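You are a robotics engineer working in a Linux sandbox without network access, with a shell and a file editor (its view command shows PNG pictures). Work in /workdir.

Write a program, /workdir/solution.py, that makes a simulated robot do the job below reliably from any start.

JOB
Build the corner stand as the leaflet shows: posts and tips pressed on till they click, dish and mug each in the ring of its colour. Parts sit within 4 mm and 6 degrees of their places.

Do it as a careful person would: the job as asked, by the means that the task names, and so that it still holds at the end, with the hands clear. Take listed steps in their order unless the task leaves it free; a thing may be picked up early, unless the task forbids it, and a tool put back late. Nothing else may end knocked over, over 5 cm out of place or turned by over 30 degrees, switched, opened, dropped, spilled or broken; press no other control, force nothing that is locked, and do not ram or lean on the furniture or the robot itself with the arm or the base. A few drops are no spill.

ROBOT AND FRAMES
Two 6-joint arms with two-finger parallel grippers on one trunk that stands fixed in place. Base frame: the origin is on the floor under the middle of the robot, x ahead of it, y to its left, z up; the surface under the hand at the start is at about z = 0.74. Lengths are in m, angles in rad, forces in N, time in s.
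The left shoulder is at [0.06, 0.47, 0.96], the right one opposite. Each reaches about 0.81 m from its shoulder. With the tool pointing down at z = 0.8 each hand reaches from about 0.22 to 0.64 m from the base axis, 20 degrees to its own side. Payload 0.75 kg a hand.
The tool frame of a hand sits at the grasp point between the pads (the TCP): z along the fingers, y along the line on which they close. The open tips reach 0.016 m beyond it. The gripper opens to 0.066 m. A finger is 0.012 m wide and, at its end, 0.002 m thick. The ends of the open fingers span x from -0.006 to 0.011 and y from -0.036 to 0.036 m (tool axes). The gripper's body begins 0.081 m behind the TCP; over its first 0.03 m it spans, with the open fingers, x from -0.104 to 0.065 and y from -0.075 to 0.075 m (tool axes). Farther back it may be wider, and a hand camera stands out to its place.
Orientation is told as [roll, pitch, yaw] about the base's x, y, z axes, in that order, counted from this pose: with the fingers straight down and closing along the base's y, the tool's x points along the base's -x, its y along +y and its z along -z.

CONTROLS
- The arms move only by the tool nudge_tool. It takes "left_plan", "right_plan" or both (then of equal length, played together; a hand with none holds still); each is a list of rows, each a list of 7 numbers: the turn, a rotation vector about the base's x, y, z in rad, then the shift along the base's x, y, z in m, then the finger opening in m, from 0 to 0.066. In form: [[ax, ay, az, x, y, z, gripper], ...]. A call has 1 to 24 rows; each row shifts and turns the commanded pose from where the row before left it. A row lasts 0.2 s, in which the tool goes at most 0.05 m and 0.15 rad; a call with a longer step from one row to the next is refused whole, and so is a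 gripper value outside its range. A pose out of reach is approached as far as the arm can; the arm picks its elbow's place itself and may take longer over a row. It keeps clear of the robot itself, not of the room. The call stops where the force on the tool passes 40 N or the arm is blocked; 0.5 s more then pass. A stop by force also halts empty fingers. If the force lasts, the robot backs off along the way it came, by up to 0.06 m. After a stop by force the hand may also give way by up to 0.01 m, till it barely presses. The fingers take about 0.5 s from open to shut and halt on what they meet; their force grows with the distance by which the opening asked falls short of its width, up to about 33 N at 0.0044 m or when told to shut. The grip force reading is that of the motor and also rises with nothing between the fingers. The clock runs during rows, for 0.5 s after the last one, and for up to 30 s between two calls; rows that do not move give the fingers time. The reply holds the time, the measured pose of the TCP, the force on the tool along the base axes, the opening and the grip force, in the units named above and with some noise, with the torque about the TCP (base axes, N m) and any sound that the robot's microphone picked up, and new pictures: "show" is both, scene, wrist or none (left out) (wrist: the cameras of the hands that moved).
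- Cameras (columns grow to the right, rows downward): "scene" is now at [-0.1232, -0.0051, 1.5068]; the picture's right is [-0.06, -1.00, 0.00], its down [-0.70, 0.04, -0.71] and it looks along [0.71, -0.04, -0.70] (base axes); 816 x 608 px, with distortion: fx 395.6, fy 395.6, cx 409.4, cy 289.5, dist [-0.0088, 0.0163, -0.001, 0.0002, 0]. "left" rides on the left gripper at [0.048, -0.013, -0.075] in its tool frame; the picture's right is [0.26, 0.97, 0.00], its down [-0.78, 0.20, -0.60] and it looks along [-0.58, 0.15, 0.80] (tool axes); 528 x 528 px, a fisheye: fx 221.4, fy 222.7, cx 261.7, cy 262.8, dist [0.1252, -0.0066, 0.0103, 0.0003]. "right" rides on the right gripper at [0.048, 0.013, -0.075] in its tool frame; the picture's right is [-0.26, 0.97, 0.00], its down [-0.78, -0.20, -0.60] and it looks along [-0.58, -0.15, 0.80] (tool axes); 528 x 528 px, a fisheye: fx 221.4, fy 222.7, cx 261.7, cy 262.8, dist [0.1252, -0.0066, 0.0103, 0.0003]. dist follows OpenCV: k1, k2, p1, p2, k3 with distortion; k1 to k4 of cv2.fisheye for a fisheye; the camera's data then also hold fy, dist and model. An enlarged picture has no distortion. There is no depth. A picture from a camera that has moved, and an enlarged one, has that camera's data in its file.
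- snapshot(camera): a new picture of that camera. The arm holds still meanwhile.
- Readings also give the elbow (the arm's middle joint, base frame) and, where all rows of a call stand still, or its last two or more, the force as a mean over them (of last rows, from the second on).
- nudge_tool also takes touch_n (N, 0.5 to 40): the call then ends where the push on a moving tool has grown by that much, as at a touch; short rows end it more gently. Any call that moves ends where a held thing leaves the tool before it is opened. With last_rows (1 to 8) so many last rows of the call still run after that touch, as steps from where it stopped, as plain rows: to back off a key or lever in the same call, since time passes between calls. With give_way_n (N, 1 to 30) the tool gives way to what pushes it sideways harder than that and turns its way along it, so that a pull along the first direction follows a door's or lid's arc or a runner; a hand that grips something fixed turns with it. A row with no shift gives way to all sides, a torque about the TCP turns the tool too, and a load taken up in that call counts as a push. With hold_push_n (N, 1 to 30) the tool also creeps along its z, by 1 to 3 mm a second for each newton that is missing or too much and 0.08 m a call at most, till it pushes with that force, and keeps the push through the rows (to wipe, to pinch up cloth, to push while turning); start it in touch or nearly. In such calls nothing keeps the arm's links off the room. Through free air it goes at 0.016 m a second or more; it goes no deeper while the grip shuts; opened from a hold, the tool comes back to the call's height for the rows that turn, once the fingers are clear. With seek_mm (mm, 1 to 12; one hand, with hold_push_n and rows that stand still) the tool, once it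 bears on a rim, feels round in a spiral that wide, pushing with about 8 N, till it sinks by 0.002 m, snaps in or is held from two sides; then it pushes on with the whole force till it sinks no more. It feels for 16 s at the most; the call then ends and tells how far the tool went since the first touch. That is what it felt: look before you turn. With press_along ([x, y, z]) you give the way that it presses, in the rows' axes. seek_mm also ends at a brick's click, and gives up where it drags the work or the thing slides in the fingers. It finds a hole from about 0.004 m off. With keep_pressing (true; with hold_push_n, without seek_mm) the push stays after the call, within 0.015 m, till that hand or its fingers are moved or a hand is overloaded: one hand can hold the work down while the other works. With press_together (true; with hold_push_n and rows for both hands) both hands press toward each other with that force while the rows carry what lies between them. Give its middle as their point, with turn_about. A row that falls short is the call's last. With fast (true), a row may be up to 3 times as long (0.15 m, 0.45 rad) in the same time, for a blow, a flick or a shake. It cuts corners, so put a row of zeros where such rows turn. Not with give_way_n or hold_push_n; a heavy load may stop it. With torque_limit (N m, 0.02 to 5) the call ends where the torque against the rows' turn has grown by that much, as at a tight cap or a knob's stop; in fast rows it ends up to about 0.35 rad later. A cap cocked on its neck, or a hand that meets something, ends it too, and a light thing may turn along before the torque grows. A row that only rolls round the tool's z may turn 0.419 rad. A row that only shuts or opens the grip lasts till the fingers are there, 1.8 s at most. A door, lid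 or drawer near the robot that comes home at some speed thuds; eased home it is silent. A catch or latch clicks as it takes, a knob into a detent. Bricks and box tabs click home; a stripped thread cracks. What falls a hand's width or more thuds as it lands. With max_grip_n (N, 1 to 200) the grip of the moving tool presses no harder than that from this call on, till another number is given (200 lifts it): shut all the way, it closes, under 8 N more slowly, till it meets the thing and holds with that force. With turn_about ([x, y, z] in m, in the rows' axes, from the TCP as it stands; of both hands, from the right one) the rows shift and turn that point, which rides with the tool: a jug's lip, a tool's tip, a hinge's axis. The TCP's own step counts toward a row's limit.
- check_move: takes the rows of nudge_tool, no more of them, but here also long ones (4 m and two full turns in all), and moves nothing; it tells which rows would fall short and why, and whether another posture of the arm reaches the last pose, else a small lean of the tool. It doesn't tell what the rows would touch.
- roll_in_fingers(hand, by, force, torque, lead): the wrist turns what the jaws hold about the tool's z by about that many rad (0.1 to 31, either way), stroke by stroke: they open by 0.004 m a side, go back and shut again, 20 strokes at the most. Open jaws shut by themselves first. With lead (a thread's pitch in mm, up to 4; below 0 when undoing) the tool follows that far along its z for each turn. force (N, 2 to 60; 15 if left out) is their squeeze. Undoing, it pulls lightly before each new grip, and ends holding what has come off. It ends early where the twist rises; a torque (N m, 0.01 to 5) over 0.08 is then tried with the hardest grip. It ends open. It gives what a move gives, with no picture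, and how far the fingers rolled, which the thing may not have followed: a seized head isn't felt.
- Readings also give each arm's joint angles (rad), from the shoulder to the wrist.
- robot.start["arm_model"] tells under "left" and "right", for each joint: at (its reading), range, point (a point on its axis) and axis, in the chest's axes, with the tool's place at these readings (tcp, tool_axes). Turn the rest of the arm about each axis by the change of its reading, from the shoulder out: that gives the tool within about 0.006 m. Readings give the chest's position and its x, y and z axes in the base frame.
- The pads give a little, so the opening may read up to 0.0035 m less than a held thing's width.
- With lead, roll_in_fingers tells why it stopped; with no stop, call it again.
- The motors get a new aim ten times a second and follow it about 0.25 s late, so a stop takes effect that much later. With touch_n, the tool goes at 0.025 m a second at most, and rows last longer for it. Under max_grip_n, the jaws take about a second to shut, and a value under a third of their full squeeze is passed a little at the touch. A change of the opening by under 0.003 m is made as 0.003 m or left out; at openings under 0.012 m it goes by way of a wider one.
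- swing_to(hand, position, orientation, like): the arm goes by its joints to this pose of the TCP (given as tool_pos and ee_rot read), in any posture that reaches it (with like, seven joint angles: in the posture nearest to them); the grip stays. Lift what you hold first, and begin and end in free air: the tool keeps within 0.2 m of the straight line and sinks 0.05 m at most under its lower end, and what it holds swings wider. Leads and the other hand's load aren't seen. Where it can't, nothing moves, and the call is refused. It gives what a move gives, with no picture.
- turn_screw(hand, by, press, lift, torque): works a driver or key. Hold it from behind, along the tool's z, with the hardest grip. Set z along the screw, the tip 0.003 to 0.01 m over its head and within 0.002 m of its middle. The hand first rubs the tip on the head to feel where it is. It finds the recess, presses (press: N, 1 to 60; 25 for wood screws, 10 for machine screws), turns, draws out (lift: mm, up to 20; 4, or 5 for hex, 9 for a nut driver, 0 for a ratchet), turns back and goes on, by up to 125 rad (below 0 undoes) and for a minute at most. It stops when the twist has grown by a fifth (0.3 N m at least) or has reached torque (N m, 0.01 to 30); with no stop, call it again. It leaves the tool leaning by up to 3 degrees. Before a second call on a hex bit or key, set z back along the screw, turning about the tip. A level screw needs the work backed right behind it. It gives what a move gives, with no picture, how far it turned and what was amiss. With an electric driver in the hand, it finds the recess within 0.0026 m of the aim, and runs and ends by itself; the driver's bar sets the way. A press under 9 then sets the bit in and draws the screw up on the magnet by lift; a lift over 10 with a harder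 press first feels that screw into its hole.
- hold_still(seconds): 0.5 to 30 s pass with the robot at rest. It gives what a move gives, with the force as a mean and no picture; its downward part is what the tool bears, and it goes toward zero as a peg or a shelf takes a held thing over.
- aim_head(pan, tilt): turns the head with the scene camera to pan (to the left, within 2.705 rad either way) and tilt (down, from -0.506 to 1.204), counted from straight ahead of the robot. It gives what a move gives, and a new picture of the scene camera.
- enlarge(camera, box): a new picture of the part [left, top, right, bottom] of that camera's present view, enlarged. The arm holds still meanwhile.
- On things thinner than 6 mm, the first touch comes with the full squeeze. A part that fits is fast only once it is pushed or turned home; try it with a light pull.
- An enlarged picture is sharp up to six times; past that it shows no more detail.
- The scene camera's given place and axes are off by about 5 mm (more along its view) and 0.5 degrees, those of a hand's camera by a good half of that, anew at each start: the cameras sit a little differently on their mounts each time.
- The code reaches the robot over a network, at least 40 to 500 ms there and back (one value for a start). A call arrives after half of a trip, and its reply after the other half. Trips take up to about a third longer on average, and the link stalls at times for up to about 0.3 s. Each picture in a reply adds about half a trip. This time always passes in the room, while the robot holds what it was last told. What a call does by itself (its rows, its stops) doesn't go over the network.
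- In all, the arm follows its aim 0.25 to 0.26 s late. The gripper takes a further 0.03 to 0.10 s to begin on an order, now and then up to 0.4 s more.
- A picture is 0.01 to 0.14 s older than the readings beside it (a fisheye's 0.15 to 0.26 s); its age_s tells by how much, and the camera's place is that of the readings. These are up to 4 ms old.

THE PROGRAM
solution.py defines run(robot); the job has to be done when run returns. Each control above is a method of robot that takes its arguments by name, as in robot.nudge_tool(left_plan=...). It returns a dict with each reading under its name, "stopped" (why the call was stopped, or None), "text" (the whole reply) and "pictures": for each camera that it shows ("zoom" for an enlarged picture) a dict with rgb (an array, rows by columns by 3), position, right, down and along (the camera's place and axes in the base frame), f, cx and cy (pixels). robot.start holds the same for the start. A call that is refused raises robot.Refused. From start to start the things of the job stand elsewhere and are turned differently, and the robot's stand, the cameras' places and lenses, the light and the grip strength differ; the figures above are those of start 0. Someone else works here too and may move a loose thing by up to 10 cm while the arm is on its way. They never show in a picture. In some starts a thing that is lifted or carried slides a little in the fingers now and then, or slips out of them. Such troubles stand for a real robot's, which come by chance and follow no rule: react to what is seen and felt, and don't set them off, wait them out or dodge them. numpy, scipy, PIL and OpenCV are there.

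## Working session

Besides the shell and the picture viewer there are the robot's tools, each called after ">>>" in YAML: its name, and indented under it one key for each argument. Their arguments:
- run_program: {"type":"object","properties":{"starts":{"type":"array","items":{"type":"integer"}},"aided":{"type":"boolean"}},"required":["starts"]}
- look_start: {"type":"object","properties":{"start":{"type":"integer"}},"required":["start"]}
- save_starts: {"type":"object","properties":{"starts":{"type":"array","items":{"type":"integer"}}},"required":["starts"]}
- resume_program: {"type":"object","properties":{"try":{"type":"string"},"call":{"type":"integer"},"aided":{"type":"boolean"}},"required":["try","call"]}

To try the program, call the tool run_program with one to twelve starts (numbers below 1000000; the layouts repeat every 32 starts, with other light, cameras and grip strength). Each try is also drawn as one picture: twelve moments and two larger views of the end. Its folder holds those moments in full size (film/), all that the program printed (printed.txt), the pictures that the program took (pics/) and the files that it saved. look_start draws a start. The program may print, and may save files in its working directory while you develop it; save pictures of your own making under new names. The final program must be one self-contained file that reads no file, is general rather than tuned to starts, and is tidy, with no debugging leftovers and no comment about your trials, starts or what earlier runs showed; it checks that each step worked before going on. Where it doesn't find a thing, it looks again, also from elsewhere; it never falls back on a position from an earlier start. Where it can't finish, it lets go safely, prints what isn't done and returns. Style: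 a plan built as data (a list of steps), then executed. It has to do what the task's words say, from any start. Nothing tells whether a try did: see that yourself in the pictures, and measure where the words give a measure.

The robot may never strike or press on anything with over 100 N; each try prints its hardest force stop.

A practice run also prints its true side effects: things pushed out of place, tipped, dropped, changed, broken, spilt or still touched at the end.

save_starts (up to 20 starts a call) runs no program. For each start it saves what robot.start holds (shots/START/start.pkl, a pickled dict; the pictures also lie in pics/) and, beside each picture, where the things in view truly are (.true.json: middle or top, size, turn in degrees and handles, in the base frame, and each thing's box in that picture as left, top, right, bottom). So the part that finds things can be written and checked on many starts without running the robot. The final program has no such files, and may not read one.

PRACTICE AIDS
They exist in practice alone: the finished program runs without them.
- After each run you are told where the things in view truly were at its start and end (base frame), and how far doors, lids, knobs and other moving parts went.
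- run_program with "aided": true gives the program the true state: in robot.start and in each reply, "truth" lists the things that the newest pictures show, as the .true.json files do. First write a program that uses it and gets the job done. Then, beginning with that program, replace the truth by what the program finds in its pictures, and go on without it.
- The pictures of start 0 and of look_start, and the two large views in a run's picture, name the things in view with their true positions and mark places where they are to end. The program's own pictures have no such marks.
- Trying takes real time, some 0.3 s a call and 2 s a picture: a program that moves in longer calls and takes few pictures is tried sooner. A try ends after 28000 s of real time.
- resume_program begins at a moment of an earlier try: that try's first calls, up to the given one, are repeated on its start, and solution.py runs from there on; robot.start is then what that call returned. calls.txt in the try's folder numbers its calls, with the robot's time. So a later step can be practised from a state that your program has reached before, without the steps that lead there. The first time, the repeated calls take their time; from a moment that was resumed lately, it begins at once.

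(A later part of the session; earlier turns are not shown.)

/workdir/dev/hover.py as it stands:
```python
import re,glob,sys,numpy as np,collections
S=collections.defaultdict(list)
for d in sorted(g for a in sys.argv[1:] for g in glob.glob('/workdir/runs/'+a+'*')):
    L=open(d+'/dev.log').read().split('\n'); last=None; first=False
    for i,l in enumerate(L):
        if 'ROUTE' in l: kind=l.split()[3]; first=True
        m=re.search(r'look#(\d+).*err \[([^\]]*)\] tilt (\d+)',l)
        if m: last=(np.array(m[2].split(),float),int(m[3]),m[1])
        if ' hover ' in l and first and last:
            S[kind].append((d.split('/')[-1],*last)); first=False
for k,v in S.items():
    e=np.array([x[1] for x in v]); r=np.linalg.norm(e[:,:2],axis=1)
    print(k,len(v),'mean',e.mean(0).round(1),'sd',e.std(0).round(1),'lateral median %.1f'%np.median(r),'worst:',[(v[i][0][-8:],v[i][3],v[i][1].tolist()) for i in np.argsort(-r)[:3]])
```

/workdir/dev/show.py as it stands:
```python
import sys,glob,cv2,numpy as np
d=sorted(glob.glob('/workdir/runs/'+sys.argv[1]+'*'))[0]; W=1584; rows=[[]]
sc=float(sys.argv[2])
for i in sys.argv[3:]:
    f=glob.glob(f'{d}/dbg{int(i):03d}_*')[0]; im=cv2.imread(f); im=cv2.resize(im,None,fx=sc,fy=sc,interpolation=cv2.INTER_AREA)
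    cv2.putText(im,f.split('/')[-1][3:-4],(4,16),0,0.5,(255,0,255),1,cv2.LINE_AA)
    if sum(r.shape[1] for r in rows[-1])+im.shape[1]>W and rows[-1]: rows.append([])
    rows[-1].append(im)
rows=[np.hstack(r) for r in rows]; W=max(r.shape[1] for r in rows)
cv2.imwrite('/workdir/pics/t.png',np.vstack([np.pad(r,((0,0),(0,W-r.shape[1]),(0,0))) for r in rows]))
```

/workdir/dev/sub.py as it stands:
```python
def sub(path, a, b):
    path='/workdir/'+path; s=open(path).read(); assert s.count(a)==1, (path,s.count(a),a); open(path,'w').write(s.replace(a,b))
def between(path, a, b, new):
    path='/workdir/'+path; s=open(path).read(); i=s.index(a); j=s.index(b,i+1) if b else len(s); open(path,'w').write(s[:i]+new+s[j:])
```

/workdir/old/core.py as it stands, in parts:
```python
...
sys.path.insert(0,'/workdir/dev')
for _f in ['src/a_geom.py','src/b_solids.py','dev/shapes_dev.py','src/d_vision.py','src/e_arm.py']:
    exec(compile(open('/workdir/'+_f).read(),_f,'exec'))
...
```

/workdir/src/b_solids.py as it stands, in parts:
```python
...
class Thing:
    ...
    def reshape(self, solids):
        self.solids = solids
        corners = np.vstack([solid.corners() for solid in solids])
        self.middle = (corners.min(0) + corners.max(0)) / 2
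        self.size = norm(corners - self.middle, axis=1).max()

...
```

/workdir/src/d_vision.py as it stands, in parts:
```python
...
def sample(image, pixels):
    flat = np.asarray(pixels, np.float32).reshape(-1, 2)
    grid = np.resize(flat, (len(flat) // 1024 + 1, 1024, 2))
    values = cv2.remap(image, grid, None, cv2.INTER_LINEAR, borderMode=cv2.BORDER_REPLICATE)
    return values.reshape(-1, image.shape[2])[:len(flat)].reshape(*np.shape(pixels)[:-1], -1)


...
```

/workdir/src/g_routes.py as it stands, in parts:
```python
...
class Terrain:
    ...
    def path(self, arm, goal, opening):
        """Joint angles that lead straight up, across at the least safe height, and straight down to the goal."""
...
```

```bash
cd /workdir && python3 - <<'E'
import sys; sys.path.insert(0,'dev')
from sub import *
sub('src/d_vision.py','.reshape(*np.shape(pixels)[:-1], -1)','.reshape(*np.shape(pixels)[:-1], image.shape[2])')
E
sed -i 's/def fit_on(\([a-z, ]*\), *clicks)/def fit_on(\1)/' dev/t10.py; grep -n "fit_on" dev/t10.py; for s in 2 4; do dev/brief.sh 025_start$s | cut -c1-230; done; python3 dev/hover.py 025
```

```text
28:    def fit_on(arm,seat): p=arm.held; p.pose=seat.pose; p.holder=seat.support; arm.held=None; out.append(' ')
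30:    b.hands.pick,b.hands.fit_on,b.hands.put_down=pick,fit_on,put_down; b.prepared=True; b.take_stock=b.hands.get_clear=lambda:None; b.look_around=lambda v:None
== /workdir/runs/025_start2
33 t290 #4 post r c1.6 l0.70 | **40 #6 PRINT Trouble: the right camera does not show the post where expected  minq 0.63/0.49 n2
49 t320 #6 post r c1.3 l0.70 | seat | d(0.4,2.7) | d(0.6,2.6) | snap@20.0  minq 0.74/0.55 n7
113 t422 #13 post r c0.5 l0.30 | seat | d(0.4,1.4) | snap@8.0  minq 0.71/0.63 n6
153 t485 #19 post r c0.6 l0.40 | seat | snap@1.5  minq 0.79/0.71 n5
187 t536 #24 soap shelf l c0.9 l0.20 | seat | d(2.6,9.3) | d(1.3,6.7) | d(1.9,8.4) | d(1.6,1.9) | d(1.2,2.)  minq 0.84/0.93 n16
275 t680 #40 dish r c0.4 l0.40 | **281 #41 PRINT Trouble: the right camera does not show the dish where expected  minq 0.63/0.01 n1
290 t709 #41 dish r c0.6 l0.40 | seat | d(1.0,0.6) | d(1.3,0.6)  minq 0.77/0.62 n7
327 t782 #48 post r c1.3 l0.80 | seat | d(0.4,0.8) | snap@10.5  minq 0.76/0.63 n6
368 t865 #54 post r c0.7 l0.40 | seat | d(0.6,4.8) | d(0.7,0.5) | snap@20.0  minq 0.73/0.64 n7
428 t978 #61 post r c0.9 l0.60 | seat | d(0.3,4.6) | snap@15.5  minq 0.77/0.45 n6
473 t1065 #67 mug shelf l c0.7 l0.30 | **488 #69 STOPPED stopped in row 5 (left hand): the held thing left the tool; the commanded pose is now the measured one  minq 0.87/0.82 n2
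**488 #69 PRINT Trouble: the left arm stopped: stopped in row 5 (left hand): the held thing left the tool; the commanded pose is now the measured one
498 t1109 #69 mug shelf l c0.8 l0.30 | seat | d(1.1,-0.5) | d(0.7,-0.9)  minq 0.82/0.85 n7
540 t1198 #76 tip r c4.8 l0.90 | seat | **559 #79 PRINT Trouble: the right camera does not show the tip where expected  minq 0.65/0.00 n3
seat | d(0.2,7.7) | snap@15.5  minq 0.46/0.50 n3
595 t1317 #82 tip r c1.9 l0.60 | seat | d(0.7,7.4) | d(0.2,4.4) | snap@16.0  minq 0.83/0.64 n6
649 t1434 #88 tip r c9.4 l0.13 | stop  minq 0.72/0.65 n4
675 t1484 #92 tip r c2.0 l0.67 | **689 #94 STOPPED stopped in row 6 (right hand): the held thing left the tool; the commanded pose is now the measured one  minq 0.64/0.38 n2
**689 #94 PRINT Trouble: the right arm stopped: stopped in row 6 (right hand): the held thing left the tool; the commanded pose is now the measured one
**703 #94 Traceback (most recent call last):
  File "/workdir/dev/runner.py", line 61, in run
    if robot.start.get('time')==0: core.run(rec)
                                   ~~~~~~~~^^^^^
  File "src/h_job.py", line 408, in run
  File "src/h_job.py", line 399, in build
  File "src/h_job.py", line 382, in attempt
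  File "src/h_job.py", line 275, in take_stock
  File "src/f_scene.py", line 124, in survey
  File "src/f_scene.py", line 158, in search
  File "src/f_scene.py", line 201, in find
  File "src/f_scene.py", line 197, in merit
  File "src/f_scene.py", line 142, in sighting
  File "src/d_vision.py", line 293, in colouring
  File "src/d_vision.py", line 23, in sample
    if t['tilt']>80 and k=='tip': P=flat_pose(c[0],c[1],0.74,np.pi/2)@lying('tip',1)[0]
       ^^^^^^^^^^^^^^^^^^^^^^^^^^^^^^^^^^^^^^^^^^^^^^^^^^^^^^^^^^^^^^^^^^^^^^^^^^^^^^^^
ValueError: cannot reshape array of size 0 into shape (0,newaxis)
**703 #94 end
== /workdir/runs/025_start4
32 t286 #4 tip(aside) l c5.5 l0.30 | stop  minq 0.76/0.71 n4
59 t348 #8 post l c0.9 l0.40 | **62 #9 PRINT Trouble: the left camera does not show the post where expected  minq 0.65/0.70 n1
71 t369 #9 post l c0.9 l0.50 | seat | d(0.6,0.3) | snap@15.5  minq 0.65/0.66 n6
114 t452 #15 post l c0.2 l0.30 | seat | d(0.5,1.4) | d(0.4,1.4) | snap@20.0  minq 0.70/0.67 n7
177 t554 #22 post l c1.7 l0.70 | **180 #23 PRINT Trouble: the left camera does not show the post where expected  minq 0.63/0.53 n1
189 t575 #23 post l c2.1 l0.80 | seat | d(0.4,4.) | snap@18.0  minq 0.50/0.59 n6
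231 t665 #29 soap shelf l c0.2 l0.00 | seat | d(0.9,2.3) | d(2.3,-0.3)  minq 0.63/0.80 n7
273 t750 #36 dish l c2.2 l0.65 | seat | d(1.8,0.5) | d(1.4,0.5)  minq 0.62/0.54 n7
308 t829 #43 post l c0.3 l0.50 | seat | d(0.4,0.7) | snap@10.5  minq 0.74/0.59 n6
349 t921 #49 post l c1.2 l0.70 | seat | d(0.8,0.1) | snap@3.0  minq 0.68/0.62 n6
384 t991 #55 post l c2.9 l0.90 | seat | d(1.0,3.1) | snap@8.0  minq 0.37/0.70 n6
426 t1080 #61 mug shelf l c0.2 l0.20 | seat | **445 #64 PRINT Trouble: the left camera does not show the things near it where expected  minq -0.06/0.86 n3
seat | **457 #65 PRINT Trouble: the left camera does not show the things near it where expected  minq -0.06/0.80 n1
seat | **469 #66 PRINT Trouble: the left camera does not show the things near it where expected  minq -0.05/0.79 n1
stop | **482 #67 PRINT Trouble: the left camera does not show the things near it where expected  minq 0.03/0.80 n1
stop | **496 #68 PRINT Trouble: the left camera does not show the things near it where expected  minq 0.00/0.79 n1
stop | **510 #69 PRINT Trouble: the left camera does not show the things near it where expected  minq -0.08/0.83 n1
stop | **524 #70 PRINT Trouble: the left camera does not show the things near it where expected  minq 0.00/0.87 n1
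stop  minq 0.65/0.89 n2
547 t1393 #72 mug shelf l c0.3 l0.10 | seat | d(0.8,1.9) | d(1.1,-0.3)  minq 0.57/0.46 n7
585 t1480 #79 tip l c1.0 l0.30 | seat | d(0.4,6.9) | d(1.3,3.5) | snap@20.0  minq 0.69/0.48 n6
638 t1610 #85 tip l c1.6 l0.40 | seat | d(0.9,7.1) | d(1.2,6.8) | snap@16.0  minq 0.72/0.61 n6
698 t1765 #91 tip l c0.4 l0.00 | seat | d(0.9,6.1) | d(0.2,3.5) | snap@4.0  minq 0.52/0.74 n6
748 t1931 #97 mug r c5.5 l0.45 | stop  minq 0.56/0.44 n4
777 t1996 #101 mug l c0.2 l0.20 | seat | d(0.7,0.8) | d(0.7,0.8) | **832 #108 PRINT The stand is built.  minq 0.67/0.58 n7
**832 #108 end
post 36 mean [ 0.5  0.2 -0.4] sd [1.3 0.7 1. ] lateral median 1.1 worst: [('5_start3', '55', [4.9, 1.1, -3.3]), ('_start10', '9', [3.4, -0.3, -3.7]), ('5_start4', '54', [2.7, 0.9, -1.1])]
soap 6 mean [-0.5 -0.1  0.7] sd [1.  0.6 0.6] lateral median 1.0 worst: [('5_start2', '29', [-2.4, -0.3, 1.8]), ('5_start3', '35', [1.1, 0.8, -0.3]), ('5_start7', '28', [-0.8, -0.8, 0.6])]
dish 6 mean [ 0.  -0.   0.1] sd [0.4 0.3 0.6] lateral median 0.5 worst: [('_start15', '34', [0.6, 0.3, -1.0]), ('5_start2', '46', [-0.6, -0.2, 0.5]), ('_start10', '34', [0.2, -0.5, -0.4])]
mug 11 mean [ 0.9 -0.2 -0. ] sd [1.4 0.7 0.9] lateral median 1.6 worst: [('_start15', '82', [3.4, 1.2, -0.4]), ('_start10', '82', [2.8, -0.2, -0.8]), ('5_start4', '77', [2.2, -0.5, 1.2])]
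tip 17 mean [ 1.2  0.2 -0.2] sd [1.1 0.9 0.4] lateral median 1.8 worst: [('_start15', '72', [3.1, 1.2, -0.1]), ('5_start3', '80', [2.6, 1.0, -0.8]), ('5_start4', '90', [2.4, -0.7, 0.1])]
```

```bash
cd /workdir && grep -E "look#(9|23|5[4-9]|6[0-7]) " runs/025_start4/dev.log | cut -c1-190; python3 dev/show.py 025_start4 0.6 9 23 60 63 64 65 67
```

```text
 62  354   look#9 q [0.65 0.7 ] hand [ 1.4 -0.2 -1.2 -0.3 -0.1  0.1]  part [-3.   0.1  0. ] err [2.7 0.1 0. ] tilt 0
180  560   look#23 q [0.63 0.53] hand [ 0.4  0.9 -1.5 -0.1 -0.1 -0.2]  part [-4.1  1.3 -0. ] err [1.5 0.8 0. ] tilt 0
374  966   look#54 q [0.83 0.79] hand [-0.2  0.  -0.3 -0.  -0.   0. ]  inhand [-0.1  0.  -0.2 -0.  -0.1  0. ] err [ 2.7  0.9 -1.1] tilt 0
380  981   look#55 q [0.81 0.62] hand [ 0.1 -0.2 -0.1  0.  -0.   0.1]  inhand [-0.5  0.3  0.2 -0.3 -0.3  0.2] err [ 3.   0.9 -1.9] tilt 1
387  997   look#56 q [0.77 0.73] hand [-0.7  0.2 -0.8  0.1  0.  -0. ]  part [-1.3 -2.   0. ] err [ 5.7 -3.6  0. ] tilt 0
390 1001   look#57 q [0.75 0.74] hand [-1.   0.8  0.4  0.1 -0.1 -0.4]  part [-4.6  4.   0. ] err [1.1 0.4 0. ] tilt 0
403 1030   look#58 q [0.37 0.77] hand [-1.1  0.3 -0.2 -0.1 -0.5 -0.2]  inhand [-2.1 -1.2  1.8  0.4 -2.9 -1.4] err [ 0.  -0.8 -0.1] tilt 7
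407 1038   look#59 q [0.47 0.7 ] hand [ 0.4 -0.1 -0.5 -0.1 -0.1  0. ]  inhand [-0.1 -0.   0.3  0.1  0.  -0.1] err [ 0.3 -0.5 -0.1] tilt 0
411 1046   look#60 q [0.48 0.71] hand [ 0.2 -0.2 -0.   0.1 -0.  -0. ]  inhand [-0.   0.1  0.1 -0.1 -0.   0.1] err [ 0.7 -0.  -0.4] tilt 1
420 1064   look#61 q [0.46 0.7 ] hand [ 0.3 -0.  -0.3 -0.  -0.  -0. ]  inhand [-0.3  0.1  0.1 -0.  -0.3  0. ] err [ 0.4 -0.5 -0.9] tilt 0
430 1087   look#62 q [0.92 0.92] hand [ 0.5  0.2 -1.9  0.1 -0.2  0. ]  part [-3.6 -1.3 -0. ] err [-1.6  1.1 -5. ] tilt 0
433 1091   look#63 q [0.91 0.91] hand [ 0.1  0.1 -1.2 -0.1 -0.3  0. ]  part [-0.4 -0.4  0. ] err [-2.2  0.9 -5. ] tilt 0
445 1123   look#64 q [-0.06  0.86] hand [ 1.1 -0.2  1.3  0.   0.2  0.2]  inhand [-0.5 -0.4  0.1 -0.3 -0.1  0.8] err [ 1.8 -0.6 -1.1] tilt 1
457 1157   look#65 q [-0.06  0.8 ] hand [ 0.8 -1.   0.7  0.   0.1  0.2]  inhand [-0.3 -0.4  0.4 -0.1  0.   0.7] err [ 0.5 -0.5 -0.7] tilt 1
469 1190   look#66 q [-0.05  0.79] hand [ 0.6 -1.3  0.3  0.   0.2  0.3]  inhand [-0.4 -0.4  0.4 -0.1 -0.   0.8] err [ 1.   0.3 -0.7] tilt 2
482 1222   look#67 q [0.03 0.8 ] hand [-0.  -1.1  0.4 -0.4  0.1  0.2]  inhand [-1.1 -0.9  0.9 -0.3 -0.5  0.8] err [-1.4  2.2 -2.9] tilt 1
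```

```bash
cd /workdir && ls && wc -l src/*.py dev/*.py
```

```text
dev
old
pics
runs
shots
solution.py
src
start0
    88 src/a_geom.py
   186 src/b_solids.py
   115 src/c_shapes.py
   298 src/d_vision.py
   239 src/e_arm.py
   304 src/f_scene.py
   229 src/g_routes.py
   408 src/h_job.py
    20 dev/cal1.py
    16 dev/cal2.py
    78 dev/core.py
   129 dev/devlib.py
    47 dev/exp.py
    13 dev/hover.py
     8 dev/m1.py
    16 dev/mont.py
    18 dev/patch.py
     7 dev/prof.py
    20 dev/refit.py
    68 dev/runner.py
    58 dev/shapes_dev.py
    10 dev/show.py
     4 dev/sub.py
    10 dev/t1.py
    32 dev/t10.py
    48 dev/t11.py
    11 dev/t12.py
    13 dev/t13.py
     8 dev/t14.py
    24 dev/t15.py
     9 dev/t16.py
    22 dev/t17.py
    15 dev/t18.py
    32 dev/t19.py
    22 dev/t2.py
    18 dev/t20.py
    19 dev/t3.py
    22 dev/t4.py
    25 dev/t5.py
    16 dev/t6.py
    49 dev/t7.py
    19 dev/t8.py
    15 dev/t9.py
    11 dev/v8.py
    17 dev/v9.py
  2836 total
```

View /workdir/pics/t.png

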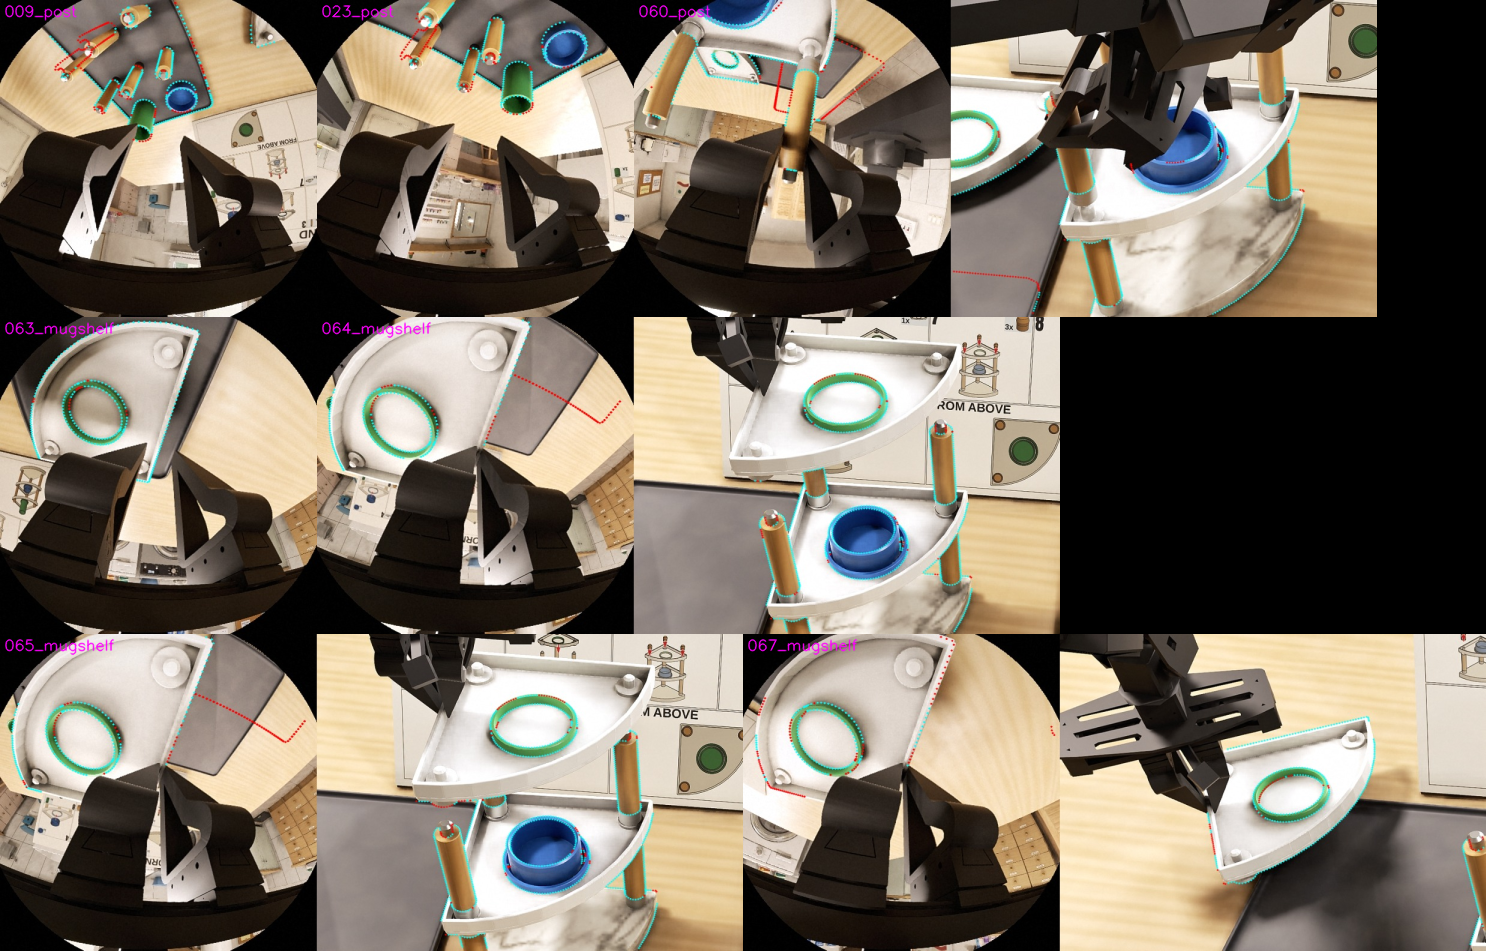

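```bash
cd /workdir && cat src/a_geom.py src/b_solids.py src/c_shapes.py
```

```text
import collections
import functools
import itertools
from typing import NamedTuple

import cv2
import numpy as np
from scipy.linalg import block_diag
from scipy.ndimage import gaussian_filter1d
from scipy.spatial import ConvexHull
from scipy.spatial.transform import Rotation


class Trouble(Exception):
    """A step did not go as planned."""


# ----------------------------------------------------------------------------
# Poses (4 x 4 matrices in the base frame)
# ----------------------------------------------------------------------------

X, Y, Z = range(3)
UP = np.array([0.0, 0.0, 1.0])
CUBE = np.array(list(itertools.product((-1, 1), repeat=3)))
DISC = np.mgrid[-1:1:51j, -1:1:51j].reshape(2, -1).T
inv, norm = np.linalg.inv, np.linalg.norm


def turn(vector):
    return cv2.Rodrigues(np.array(vector, float))[0]


def pose(position=(0, 0, 0), axes=np.eye(3)):
    frames = np.zeros(np.shape(position)[:-1] + (4, 4)) + np.eye(4)
    frames[..., :3, :3], frames[..., :3, 3] = axes, position
    return frames


def about(axis, angles):
    """Turns about the X, Y or Z axis."""
    frames = np.zeros(np.shape(angles) + (4, 4)) + np.eye(4)
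    a, b = (axis + 1) % 3, (axis + 2) % 3
    frames[..., a, a] = frames[..., b, b] = np.cos(angles)
    frames[..., b, a], frames[..., a, b] = np.sin(angles), -np.sin(angles)
    return frames


def all_round(count):
    return about(Z, np.arange(count) * 2 * np.pi / count)


def raised(frames, height):
    return pose(np.multiply.outer(height, UP)) @ frames


def apply(frames, points):
    points = np.asarray(points, float)
    if frames.ndim == 2:
        return points @ frames[:3, :3].T + frames[:3, 3]
    return points @ np.swapaxes(frames[:, :3, :3], 1, 2) + frames[:, None, :3, 3]


def twisted(frame, twist):
    """The frame shifted by twist[:3] and turned by twist[3:] about its origin."""
    return pose(frame[:3, 3] + twist[:3], turn(twist[3:]) @ frame[:3, :3])


def twist_between(start, goal):
    return np.r_[goal[:3, 3] - start[:3, 3], Rotation.from_matrix(goal[:3, :3] @ start[:3, :3].T).as_rotvec()]


def unit(vectors):
    vectors = np.asarray(vectors, float)
    return vectors / np.maximum(norm(vectors, axis=-1, keepdims=True), 1e-12)


def swing(a, b):
    """The shortest turn that takes direction a to direction b."""
    axis = np.cross(a, b)
    return turn(unit(axis) * np.arctan2(norm(axis), np.dot(a, b)))


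def spread(shift, tilt, height=None, yaw=None):
    """The covariance of a twist."""
    return np.diag(np.array([shift, shift, shift if height is None else height,
                             tilt, tilt, tilt if yaw is None else yaw]) ** 2)




# ----------------------------------------------------------------------------
# Solids: they cast rays, give their edges and tell how near a point is
# ----------------------------------------------------------------------------

# How each material looks: brightness (steel has none of its own), orange against blue, green.
LOOKS = {
    "table": (0.62, 0.18, 0.03), "tray": (0.52, 0.0, 0.0), "marble": (0.63, 0.02, 0.0),
    "white": (0.65, 0.01, 0.0), "bamboo": (0.57, 0.32, 0.02), "end grain": (0.6, 0.25, 0.02),
    "steel": (np.nan, 0.02, 0.0), "hole": (0.45, 0.0, 0.0), "blue": (0.58, -0.33, -0.02), "green": (0.55, 0.02, 0.26),
    "robot": (0.42, 0.0, 0.0), "finger": (0.45, 0.04, 0.0), "paper": (0.63, 0.04, 0.01), "room": (0.60, 0.04, 0.0),
    "table or tray": (0.57, 0.09, 0.015), "blue inside": (0.52, -0.34, -0.02), "green inside": (0.46, 0.02, 0.24)}
MATERIAL = {name: number for number, name in enumerate(LOOKS)}
LOOK = np.array(list(LOOKS.values()))
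WOODEN = np.isin(list(LOOKS), ("table", "bamboo", "end grain"))


class Lathe:
    """A body of revolution about an upright axis; the profile lists (radius, height, material)."""

    def __init__(self, profile, centre=(0.0, 0.0)):
        self.centre = np.array([*centre, 0.0])
        self.r, self.z = np.array([p[:2] for p in profile], float).T
        self.materials = [MATERIAL[p[2]] for p in profile[1:]]

    def bands(self):
        return zip(self.r[:-1], self.z[:-1], self.r[1:], self.z[1:], self.materials)

    def corners(self):
        reach = self.r.max()
        return self.centre + list(itertools.product((-reach, reach), (-reach, reach),
                                                    (self.z.min(), self.z.max())))

    def cast(self, eye, rays):
        ex, ey, ez = eye - self.centre
        dx, dy, dz = rays.T
        depth, seen = np.full(len(rays), np.inf), np.zeros(len(rays), int)
        for r0, z0, r1, z1, material in self.bands():
            with np.errstate(all="ignore"):
                if z0 == z1:
                    t = (z0 - ez) / dz
                    r = np.hypot(ex + t * dx, ey + t * dy)
                    hits = [(t, (r - r0) * (r - r1) <= 0)]
                else:
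                    slope = (r1 - r0) / (z1 - z0)
                    r = r0 + slope * (ez - z0)
                    a = dx * dx + dy * dy - (slope * dz) ** 2
                    b = ex * dx + ey * dy - r * slope * dz
                    root = np.sqrt(b * b - a * (ex * ex + ey * ey - r * r))
                    hits = [(t, (ez + t * dz - z0) * (ez + t * dz - z1) <= 0)
                            for t in ((-b - root) / a, (-b + root) / a)]
                for t, within in hits:
                    nearer = within & (t > 0) & (t < depth)
                    depth[nearer], seen[nearer] = t[nearer], material
        return depth, seen

    def edges(self, eye, spacing):
        """Points and directions along the rings and along the outline as seen from eye."""
        for r, z in set(zip(self.r, self.z)):
            if r > 0:
                angle = np.linspace(0, 2 * np.pi, max(12, int(2 * np.pi * r / spacing)), False)
                out = np.stack([np.cos(angle), np.sin(angle), 0 * angle], -1)
                yield self.centre + r * out + z * UP, np.cross(UP, out)
        ex, ey, ez = eye - self.centre
        for r0, z0, r1, z1, _ in self.bands():
            if z0 == z1:
                continue
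            slope = (r1 - r0) / (z1 - z0)
            cosine = (r0 + slope * (ez - z0)) / max(np.hypot(ex, ey), 1e-9)
            count = round(np.hypot(r1 - r0, z1 - z0) / spacing)
            if abs(cosine) < 1 and count:
                share = ((np.arange(count) + 0.5) / count)[:, None]
                for side in (-1, 1):
                    angle = np.arctan2(ey, ex) + side * np.arccos(cosine)
                    out = np.array([np.cos(angle), np.sin(angle), 0.0])
                    a, b = r0 * out + z0 * UP, r1 * out + z1 * UP
                    yield self.centre + a + share * (b - a), np.tile(unit(b - a), (count, 1))


class Block:
    """The convex hull of some points; a hollow is a second block cut out of it from above."""

    def __init__(self, points, material, outlines=(), hollow=None):
        self.points = np.array(points, float)
        self.planes = np.unique(ConvexHull(self.points).equations.round(7), axis=0)
        self.material, self.outlines, self.hollow = MATERIAL[material], outlines, hollow

    def corners(self):
        return self.points

    def crossing(self, eye, rays):
        """Where the rays enter and leave the hull."""
        height = self.planes[:, :3] @ eye + self.planes[:, 3]
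        rate = rays @ self.planes[:, :3].T
        t = -height / np.where(rate == 0, 1e-12, rate)
        return np.where(rate < 0, t, -np.inf).max(1), np.where(rate >= 0, t, np.inf).min(1)

    def cast(self, eye, rays):
        enter, leave = self.crossing(eye, rays)
        if self.hollow:
            start, end = self.hollow.crossing(eye, rays)
            enter = np.where((start <= enter) & (enter < end), end, enter)
        return np.where((0 < enter) & (enter < leave), enter, np.inf), np.full(len(rays), self.material)

    def edges(self, eye, spacing):
        for line in self.outlines:
            for a, b in zip(line[:-1], line[1:]):
                count = max(1, round(norm(b - a) / spacing))
                share = ((np.arange(count) + 0.5) / count)[:, None]
                yield a + share * (b - a), np.tile(unit(b - a), (count, 1))


def box(x, y, z, material):
    return Block(list(itertools.product(x, y, z)), material)


def level(outline, z):
    return np.c_[outline, np.full(len(outline), z)]


class Thing:
    """A rigid body with a pose; it moves with its holder: a hand, or the part that it sits or is clicked fast on."""

    def __init__(self, kind, frame, solids=None):
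        self.kind, self.pose, self.holder, self.fast = kind, frame, None, False
        self.reshape(solids or SHAPES[kind])

    def reshape(self, solids):
        self.solids = solids
        corners = np.vstack([solid.corners() for solid in solids])
        self.middle = (corners.min(0) + corners.max(0)) / 2
        self.size = norm(corners - self.middle, axis=1).max()

    @property
    def place(self):
        return self.pose[:3, 3]

    @property
    def centre(self):
        return apply(self.pose, self.middle)

    @property
    def in_hand(self):
        return self.holder is not None and self.holder.kind == "hand"

    @property
    def lies(self):
        return abs(self.pose[2, 2]) < 0.5

    @property
    def corners(self):
        return apply(self.pose, np.vstack([solid.corners() for solid in self.solids]))

    @property
    def root(self):
        return self.holder.root if self.holder else self

    def moves_with(self, body):
        return body is self or (self.holder is not None and self.holder.moves_with(body))


def cast(things, eye, rays):
    """For each ray: how far it goes, the material it meets and the index of that thing."""
    depth = np.full(len(rays), np.inf)
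    material, owner = np.full(len(rays), MATERIAL["room"]), np.full(len(rays), -1)
    for index, thing in enumerate(things):
        offset = thing.centre - eye
        near = np.flatnonzero(offset @ offset - np.maximum(rays @ offset, 0) ** 2 < thing.size ** 2)
        if not len(near):
            continue
        local_eye, local_rays = apply(inv(thing.pose), eye), rays[near] @ thing.pose[:3, :3]
        for solid in thing.solids:
            t, seen = solid.cast(local_eye, local_rays)
            nearer = t < depth[near]
            which = near[nearer]
            depth[which], material[which], owner[which] = t[nearer], seen[nearer], index
    return depth, material, owner


def heights(things, spots):
    """For each spot on the table: how high the things over it reach, and the index of the topmost one."""
    eye = np.array([0.5, 0.0, 1000.0])
    rays = unit(level(spots, TABLE_TOP) - eye)
    depth, _, owner = cast(things, eye, rays)
    return np.maximum(eye[2] + rays[:, 2] * depth, TABLE_TOP), owner


# ----------------------------------------------------------------------------
# The things of the job. A thing's origin lies in its underside: on the axis of
# a round one, and at the square corner of the base and the shelves.
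# ----------------------------------------------------------------------------

TABLE_TOP = 0.74
SLAB_TOP, POST_RISE, SHELF_FLOOR, STUD_FOOT, WALL = 0.020, 0.085, 0.014, 0.017, 0.003
PEGS = [(0.014, 0.014), (0.014, 0.1235), (0.1235, 0.014)]
RING = (0.064, 0.064)


def quadrant(inset):
    """The outline of the base and the shelves, moved inward by inset."""
    points = np.vstack([(0, 0), 0.1403 * about(Z, np.linspace(0, np.pi / 2, 13))[:, :2, X]])
    after = unit(np.roll(points, -1, 0) - points)[:, ::-1] * [-1, 1]
    before = np.roll(after, 1, 0)
    return points + inset * (after + before) / (1 + (after * before).sum(1, keepdims=True))


def oblong(inset):
    """The outline of a tray, moved inward by inset."""
    corners = np.array([(1, 1), (-1, 1), (-1, -1), (1, -1)]) * (0.159, 0.083)
    angles = np.add.outer(np.arange(4), (0, 0.5, 1)).ravel() * np.pi / 2
    return np.repeat(corners, 3, 0) + (0.012 - inset) * about(Z, angles)[:, :2, X]


def slab(material, outline, sections, hollow=None):
    """A block through an outline at several (inset, height)."""
    loops = [level(outline(inset), z)[np.r_[0:len(outline(0)), 0]] for inset, z in sections]
    return Block(np.vstack(loops), material, loops, hollow)


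def turned(material, profile, centre=(0.0, 0.0)):
    return Lathe([(r, z, material) for r, z in profile], centre)


def cup(colour, outer, inner, height):
    return Lathe([(0, 0.002, None), (outer, 0.002, colour), (outer, height, colour), (inner, height, colour),
                  (inner, 0.005, f"{colour} inside"), (0, 0.005, f"{colour} inside")])


def shelf(colour, outer, inner, stud_radius, stud_top):
    hollow = slab("white", quadrant, [(WALL, SHELF_FLOOR), (WALL, 0.07)])
    ring = [(outer, SHELF_FLOOR), (outer, 0.0193), (inner, 0.0193), (inner, SHELF_FLOOR)]
    stud = [(0, 0), (0.01, 0), (0.01, STUD_FOOT), (stud_radius, STUD_FOOT), (stud_radius, stud_top), (0, stud_top)]
    return [slab("white", quadrant, [(0, 0.0105), (0, 0.0257)], hollow), turned(colour, ring, RING),
            *[turned("white", stud, peg) for peg in PEGS]]


SHEET = np.array([(0.142, 0.21, 0.265), (0, 0.21, 0.003), (0, -0.21, 0.003), (0.142, -0.21, 0.265)])
SHAPES = {
    "table": [box((-0.2, 0.6), (-0.65, 0.65), (-0.03, 0), "table")],  # from midway between the trays
    "tray": [slab("tray", oblong, [(0.006, 0), (0, 0.005), (0, 0.007), (0.0045, 0.011)],
                  hollow=slab("tray", oblong, [(0.007, 0.005), (0.007, 0.06)]))],
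    "tray pin": [turned("tray", [(0.005, 0), (0.005, 0.009), (0, 0.009)])],
    "leaflet": [Block(np.vstack([SHEET, SHEET + (0.0002, 0, 0)]), "paper", [SHEET])],
    "base": [slab("marble", quadrant, [(0, 0.003), (0, 0.0194)]),
             *[turned("steel", [(0.005, 0.0194), (0.005, 0.032), (0, 0.032)], peg) for peg in PEGS]],
    "soap shelf": shelf("blue", 0.0334, 0.0302, 0.005, 0.029),
    "mug shelf": shelf("green", 0.0294, 0.0262, 0.004, 0.026),
    "post": [Lathe([(0, 0, None), (0.009, 0, "steel"), (0.009, 0.0123, "steel"), (0.009, POST_RISE, "bamboo"),
                    (0.004, POST_RISE, "bamboo"), (0.004, 0.094, "steel"), (0, 0.094, "steel")])],
    "tip": [Lathe([(0, 0, None), (0.0045, 0, "hole"), (0.009, 0, "end grain"), (0.009, 0.007, "bamboo"),
                   (0.01, 0.014, "bamboo"), (0.008, 0.0194, "bamboo"), (0.004, 0.0214, "bamboo"), (0, 0.022, "bamboo")])],
    "dish": [cup("blue", 0.028, 0.025, 0.0232)],
    "mug": [cup("green", 0.0237, 0.0208, 0.0747)]}
STOCK = {"tray": 2, "leaflet": 1, "soap shelf": 1, "mug shelf": 1, "base": 1, "post": 6, "mug": 1, "dish": 1, "tip": 3}
ROUND = ("post", "tip", "dish", "mug")
FLAT = ("base", "soap shelf", "mug shelf")
PARTS = FLAT + ROUND
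LYING_RADIUS = {"post": 0.009, "tip": 0.0095, "mug": 0.024}


def upright(kind, count):
    """Poses of a thing that stands with its middle over the origin, turned all round."""
    return all_round(count) @ pose(-Thing(kind, pose()).middle * (1, 1, 0))


def lying(kind, count):
    """Poses of a round thing that lies with its middle over the origin, turned all round."""
    return raised(all_round(count) @ about(Y, np.pi / 2) @ pose(-Thing(kind, pose()).middle), LYING_RADIUS[kind])


# ----------------------------------------------------------------------------
# The robot's own shape
# ----------------------------------------------------------------------------

# Sections through a finger in the tool's frame: its extent in x, its extent outward from the gap, and z.
FINGER = [((-0.0015, 0.0082), (0.0005, 0.0023), 0.0155), ((-0.0138, 0.0156), (0.0037, 0.017), -0.02),
          ((-0.029, 0.029), (0.006, 0.028), -0.05), ((-0.029, 0.029), (0.007, 0.029), -0.08)]


def finger_sections(side, gap):
    return [np.array([(x, side * (gap / 2 + y), z) for x in xs for y in ys]) for xs, ys, z in FINGER]


def fingertips(gap, material):
    return [Block(np.vstack([end, root]), material, [np.array([root[3], end[3], end[2], end[0], root[0]])])
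            for end, root, *_ in (finger_sections(side, gap) for side in (-1, 1))]


def hand_solids(side, gap):
    camera = -0.013 * side
    return [*fingertips(gap, "robot"),
            *[Block(np.vstack(finger_sections(finger, gap)[1:]), "robot") for finger in (-1, 1)],
            box((-0.02, 0.02), (-0.076, 0.076), (-0.108, -0.079), "robot"),
            box((-0.035, 0.035), (-0.038, 0.038), (-0.23, -0.09), "robot"),
            box((-0.115, -0.035), (-0.024, 0.024), (-0.147, -0.098), "robot"),
            box((0.044, 0.064), (camera - 0.01, camera + 0.01), (-0.092, -0.072), "robot")]


def limb_solids(joints):
    return [Block(np.vstack([a + 0.028 * CUBE, b + 0.028 * CUBE]), "robot") for a, b in zip(joints, joints[1:])]
```

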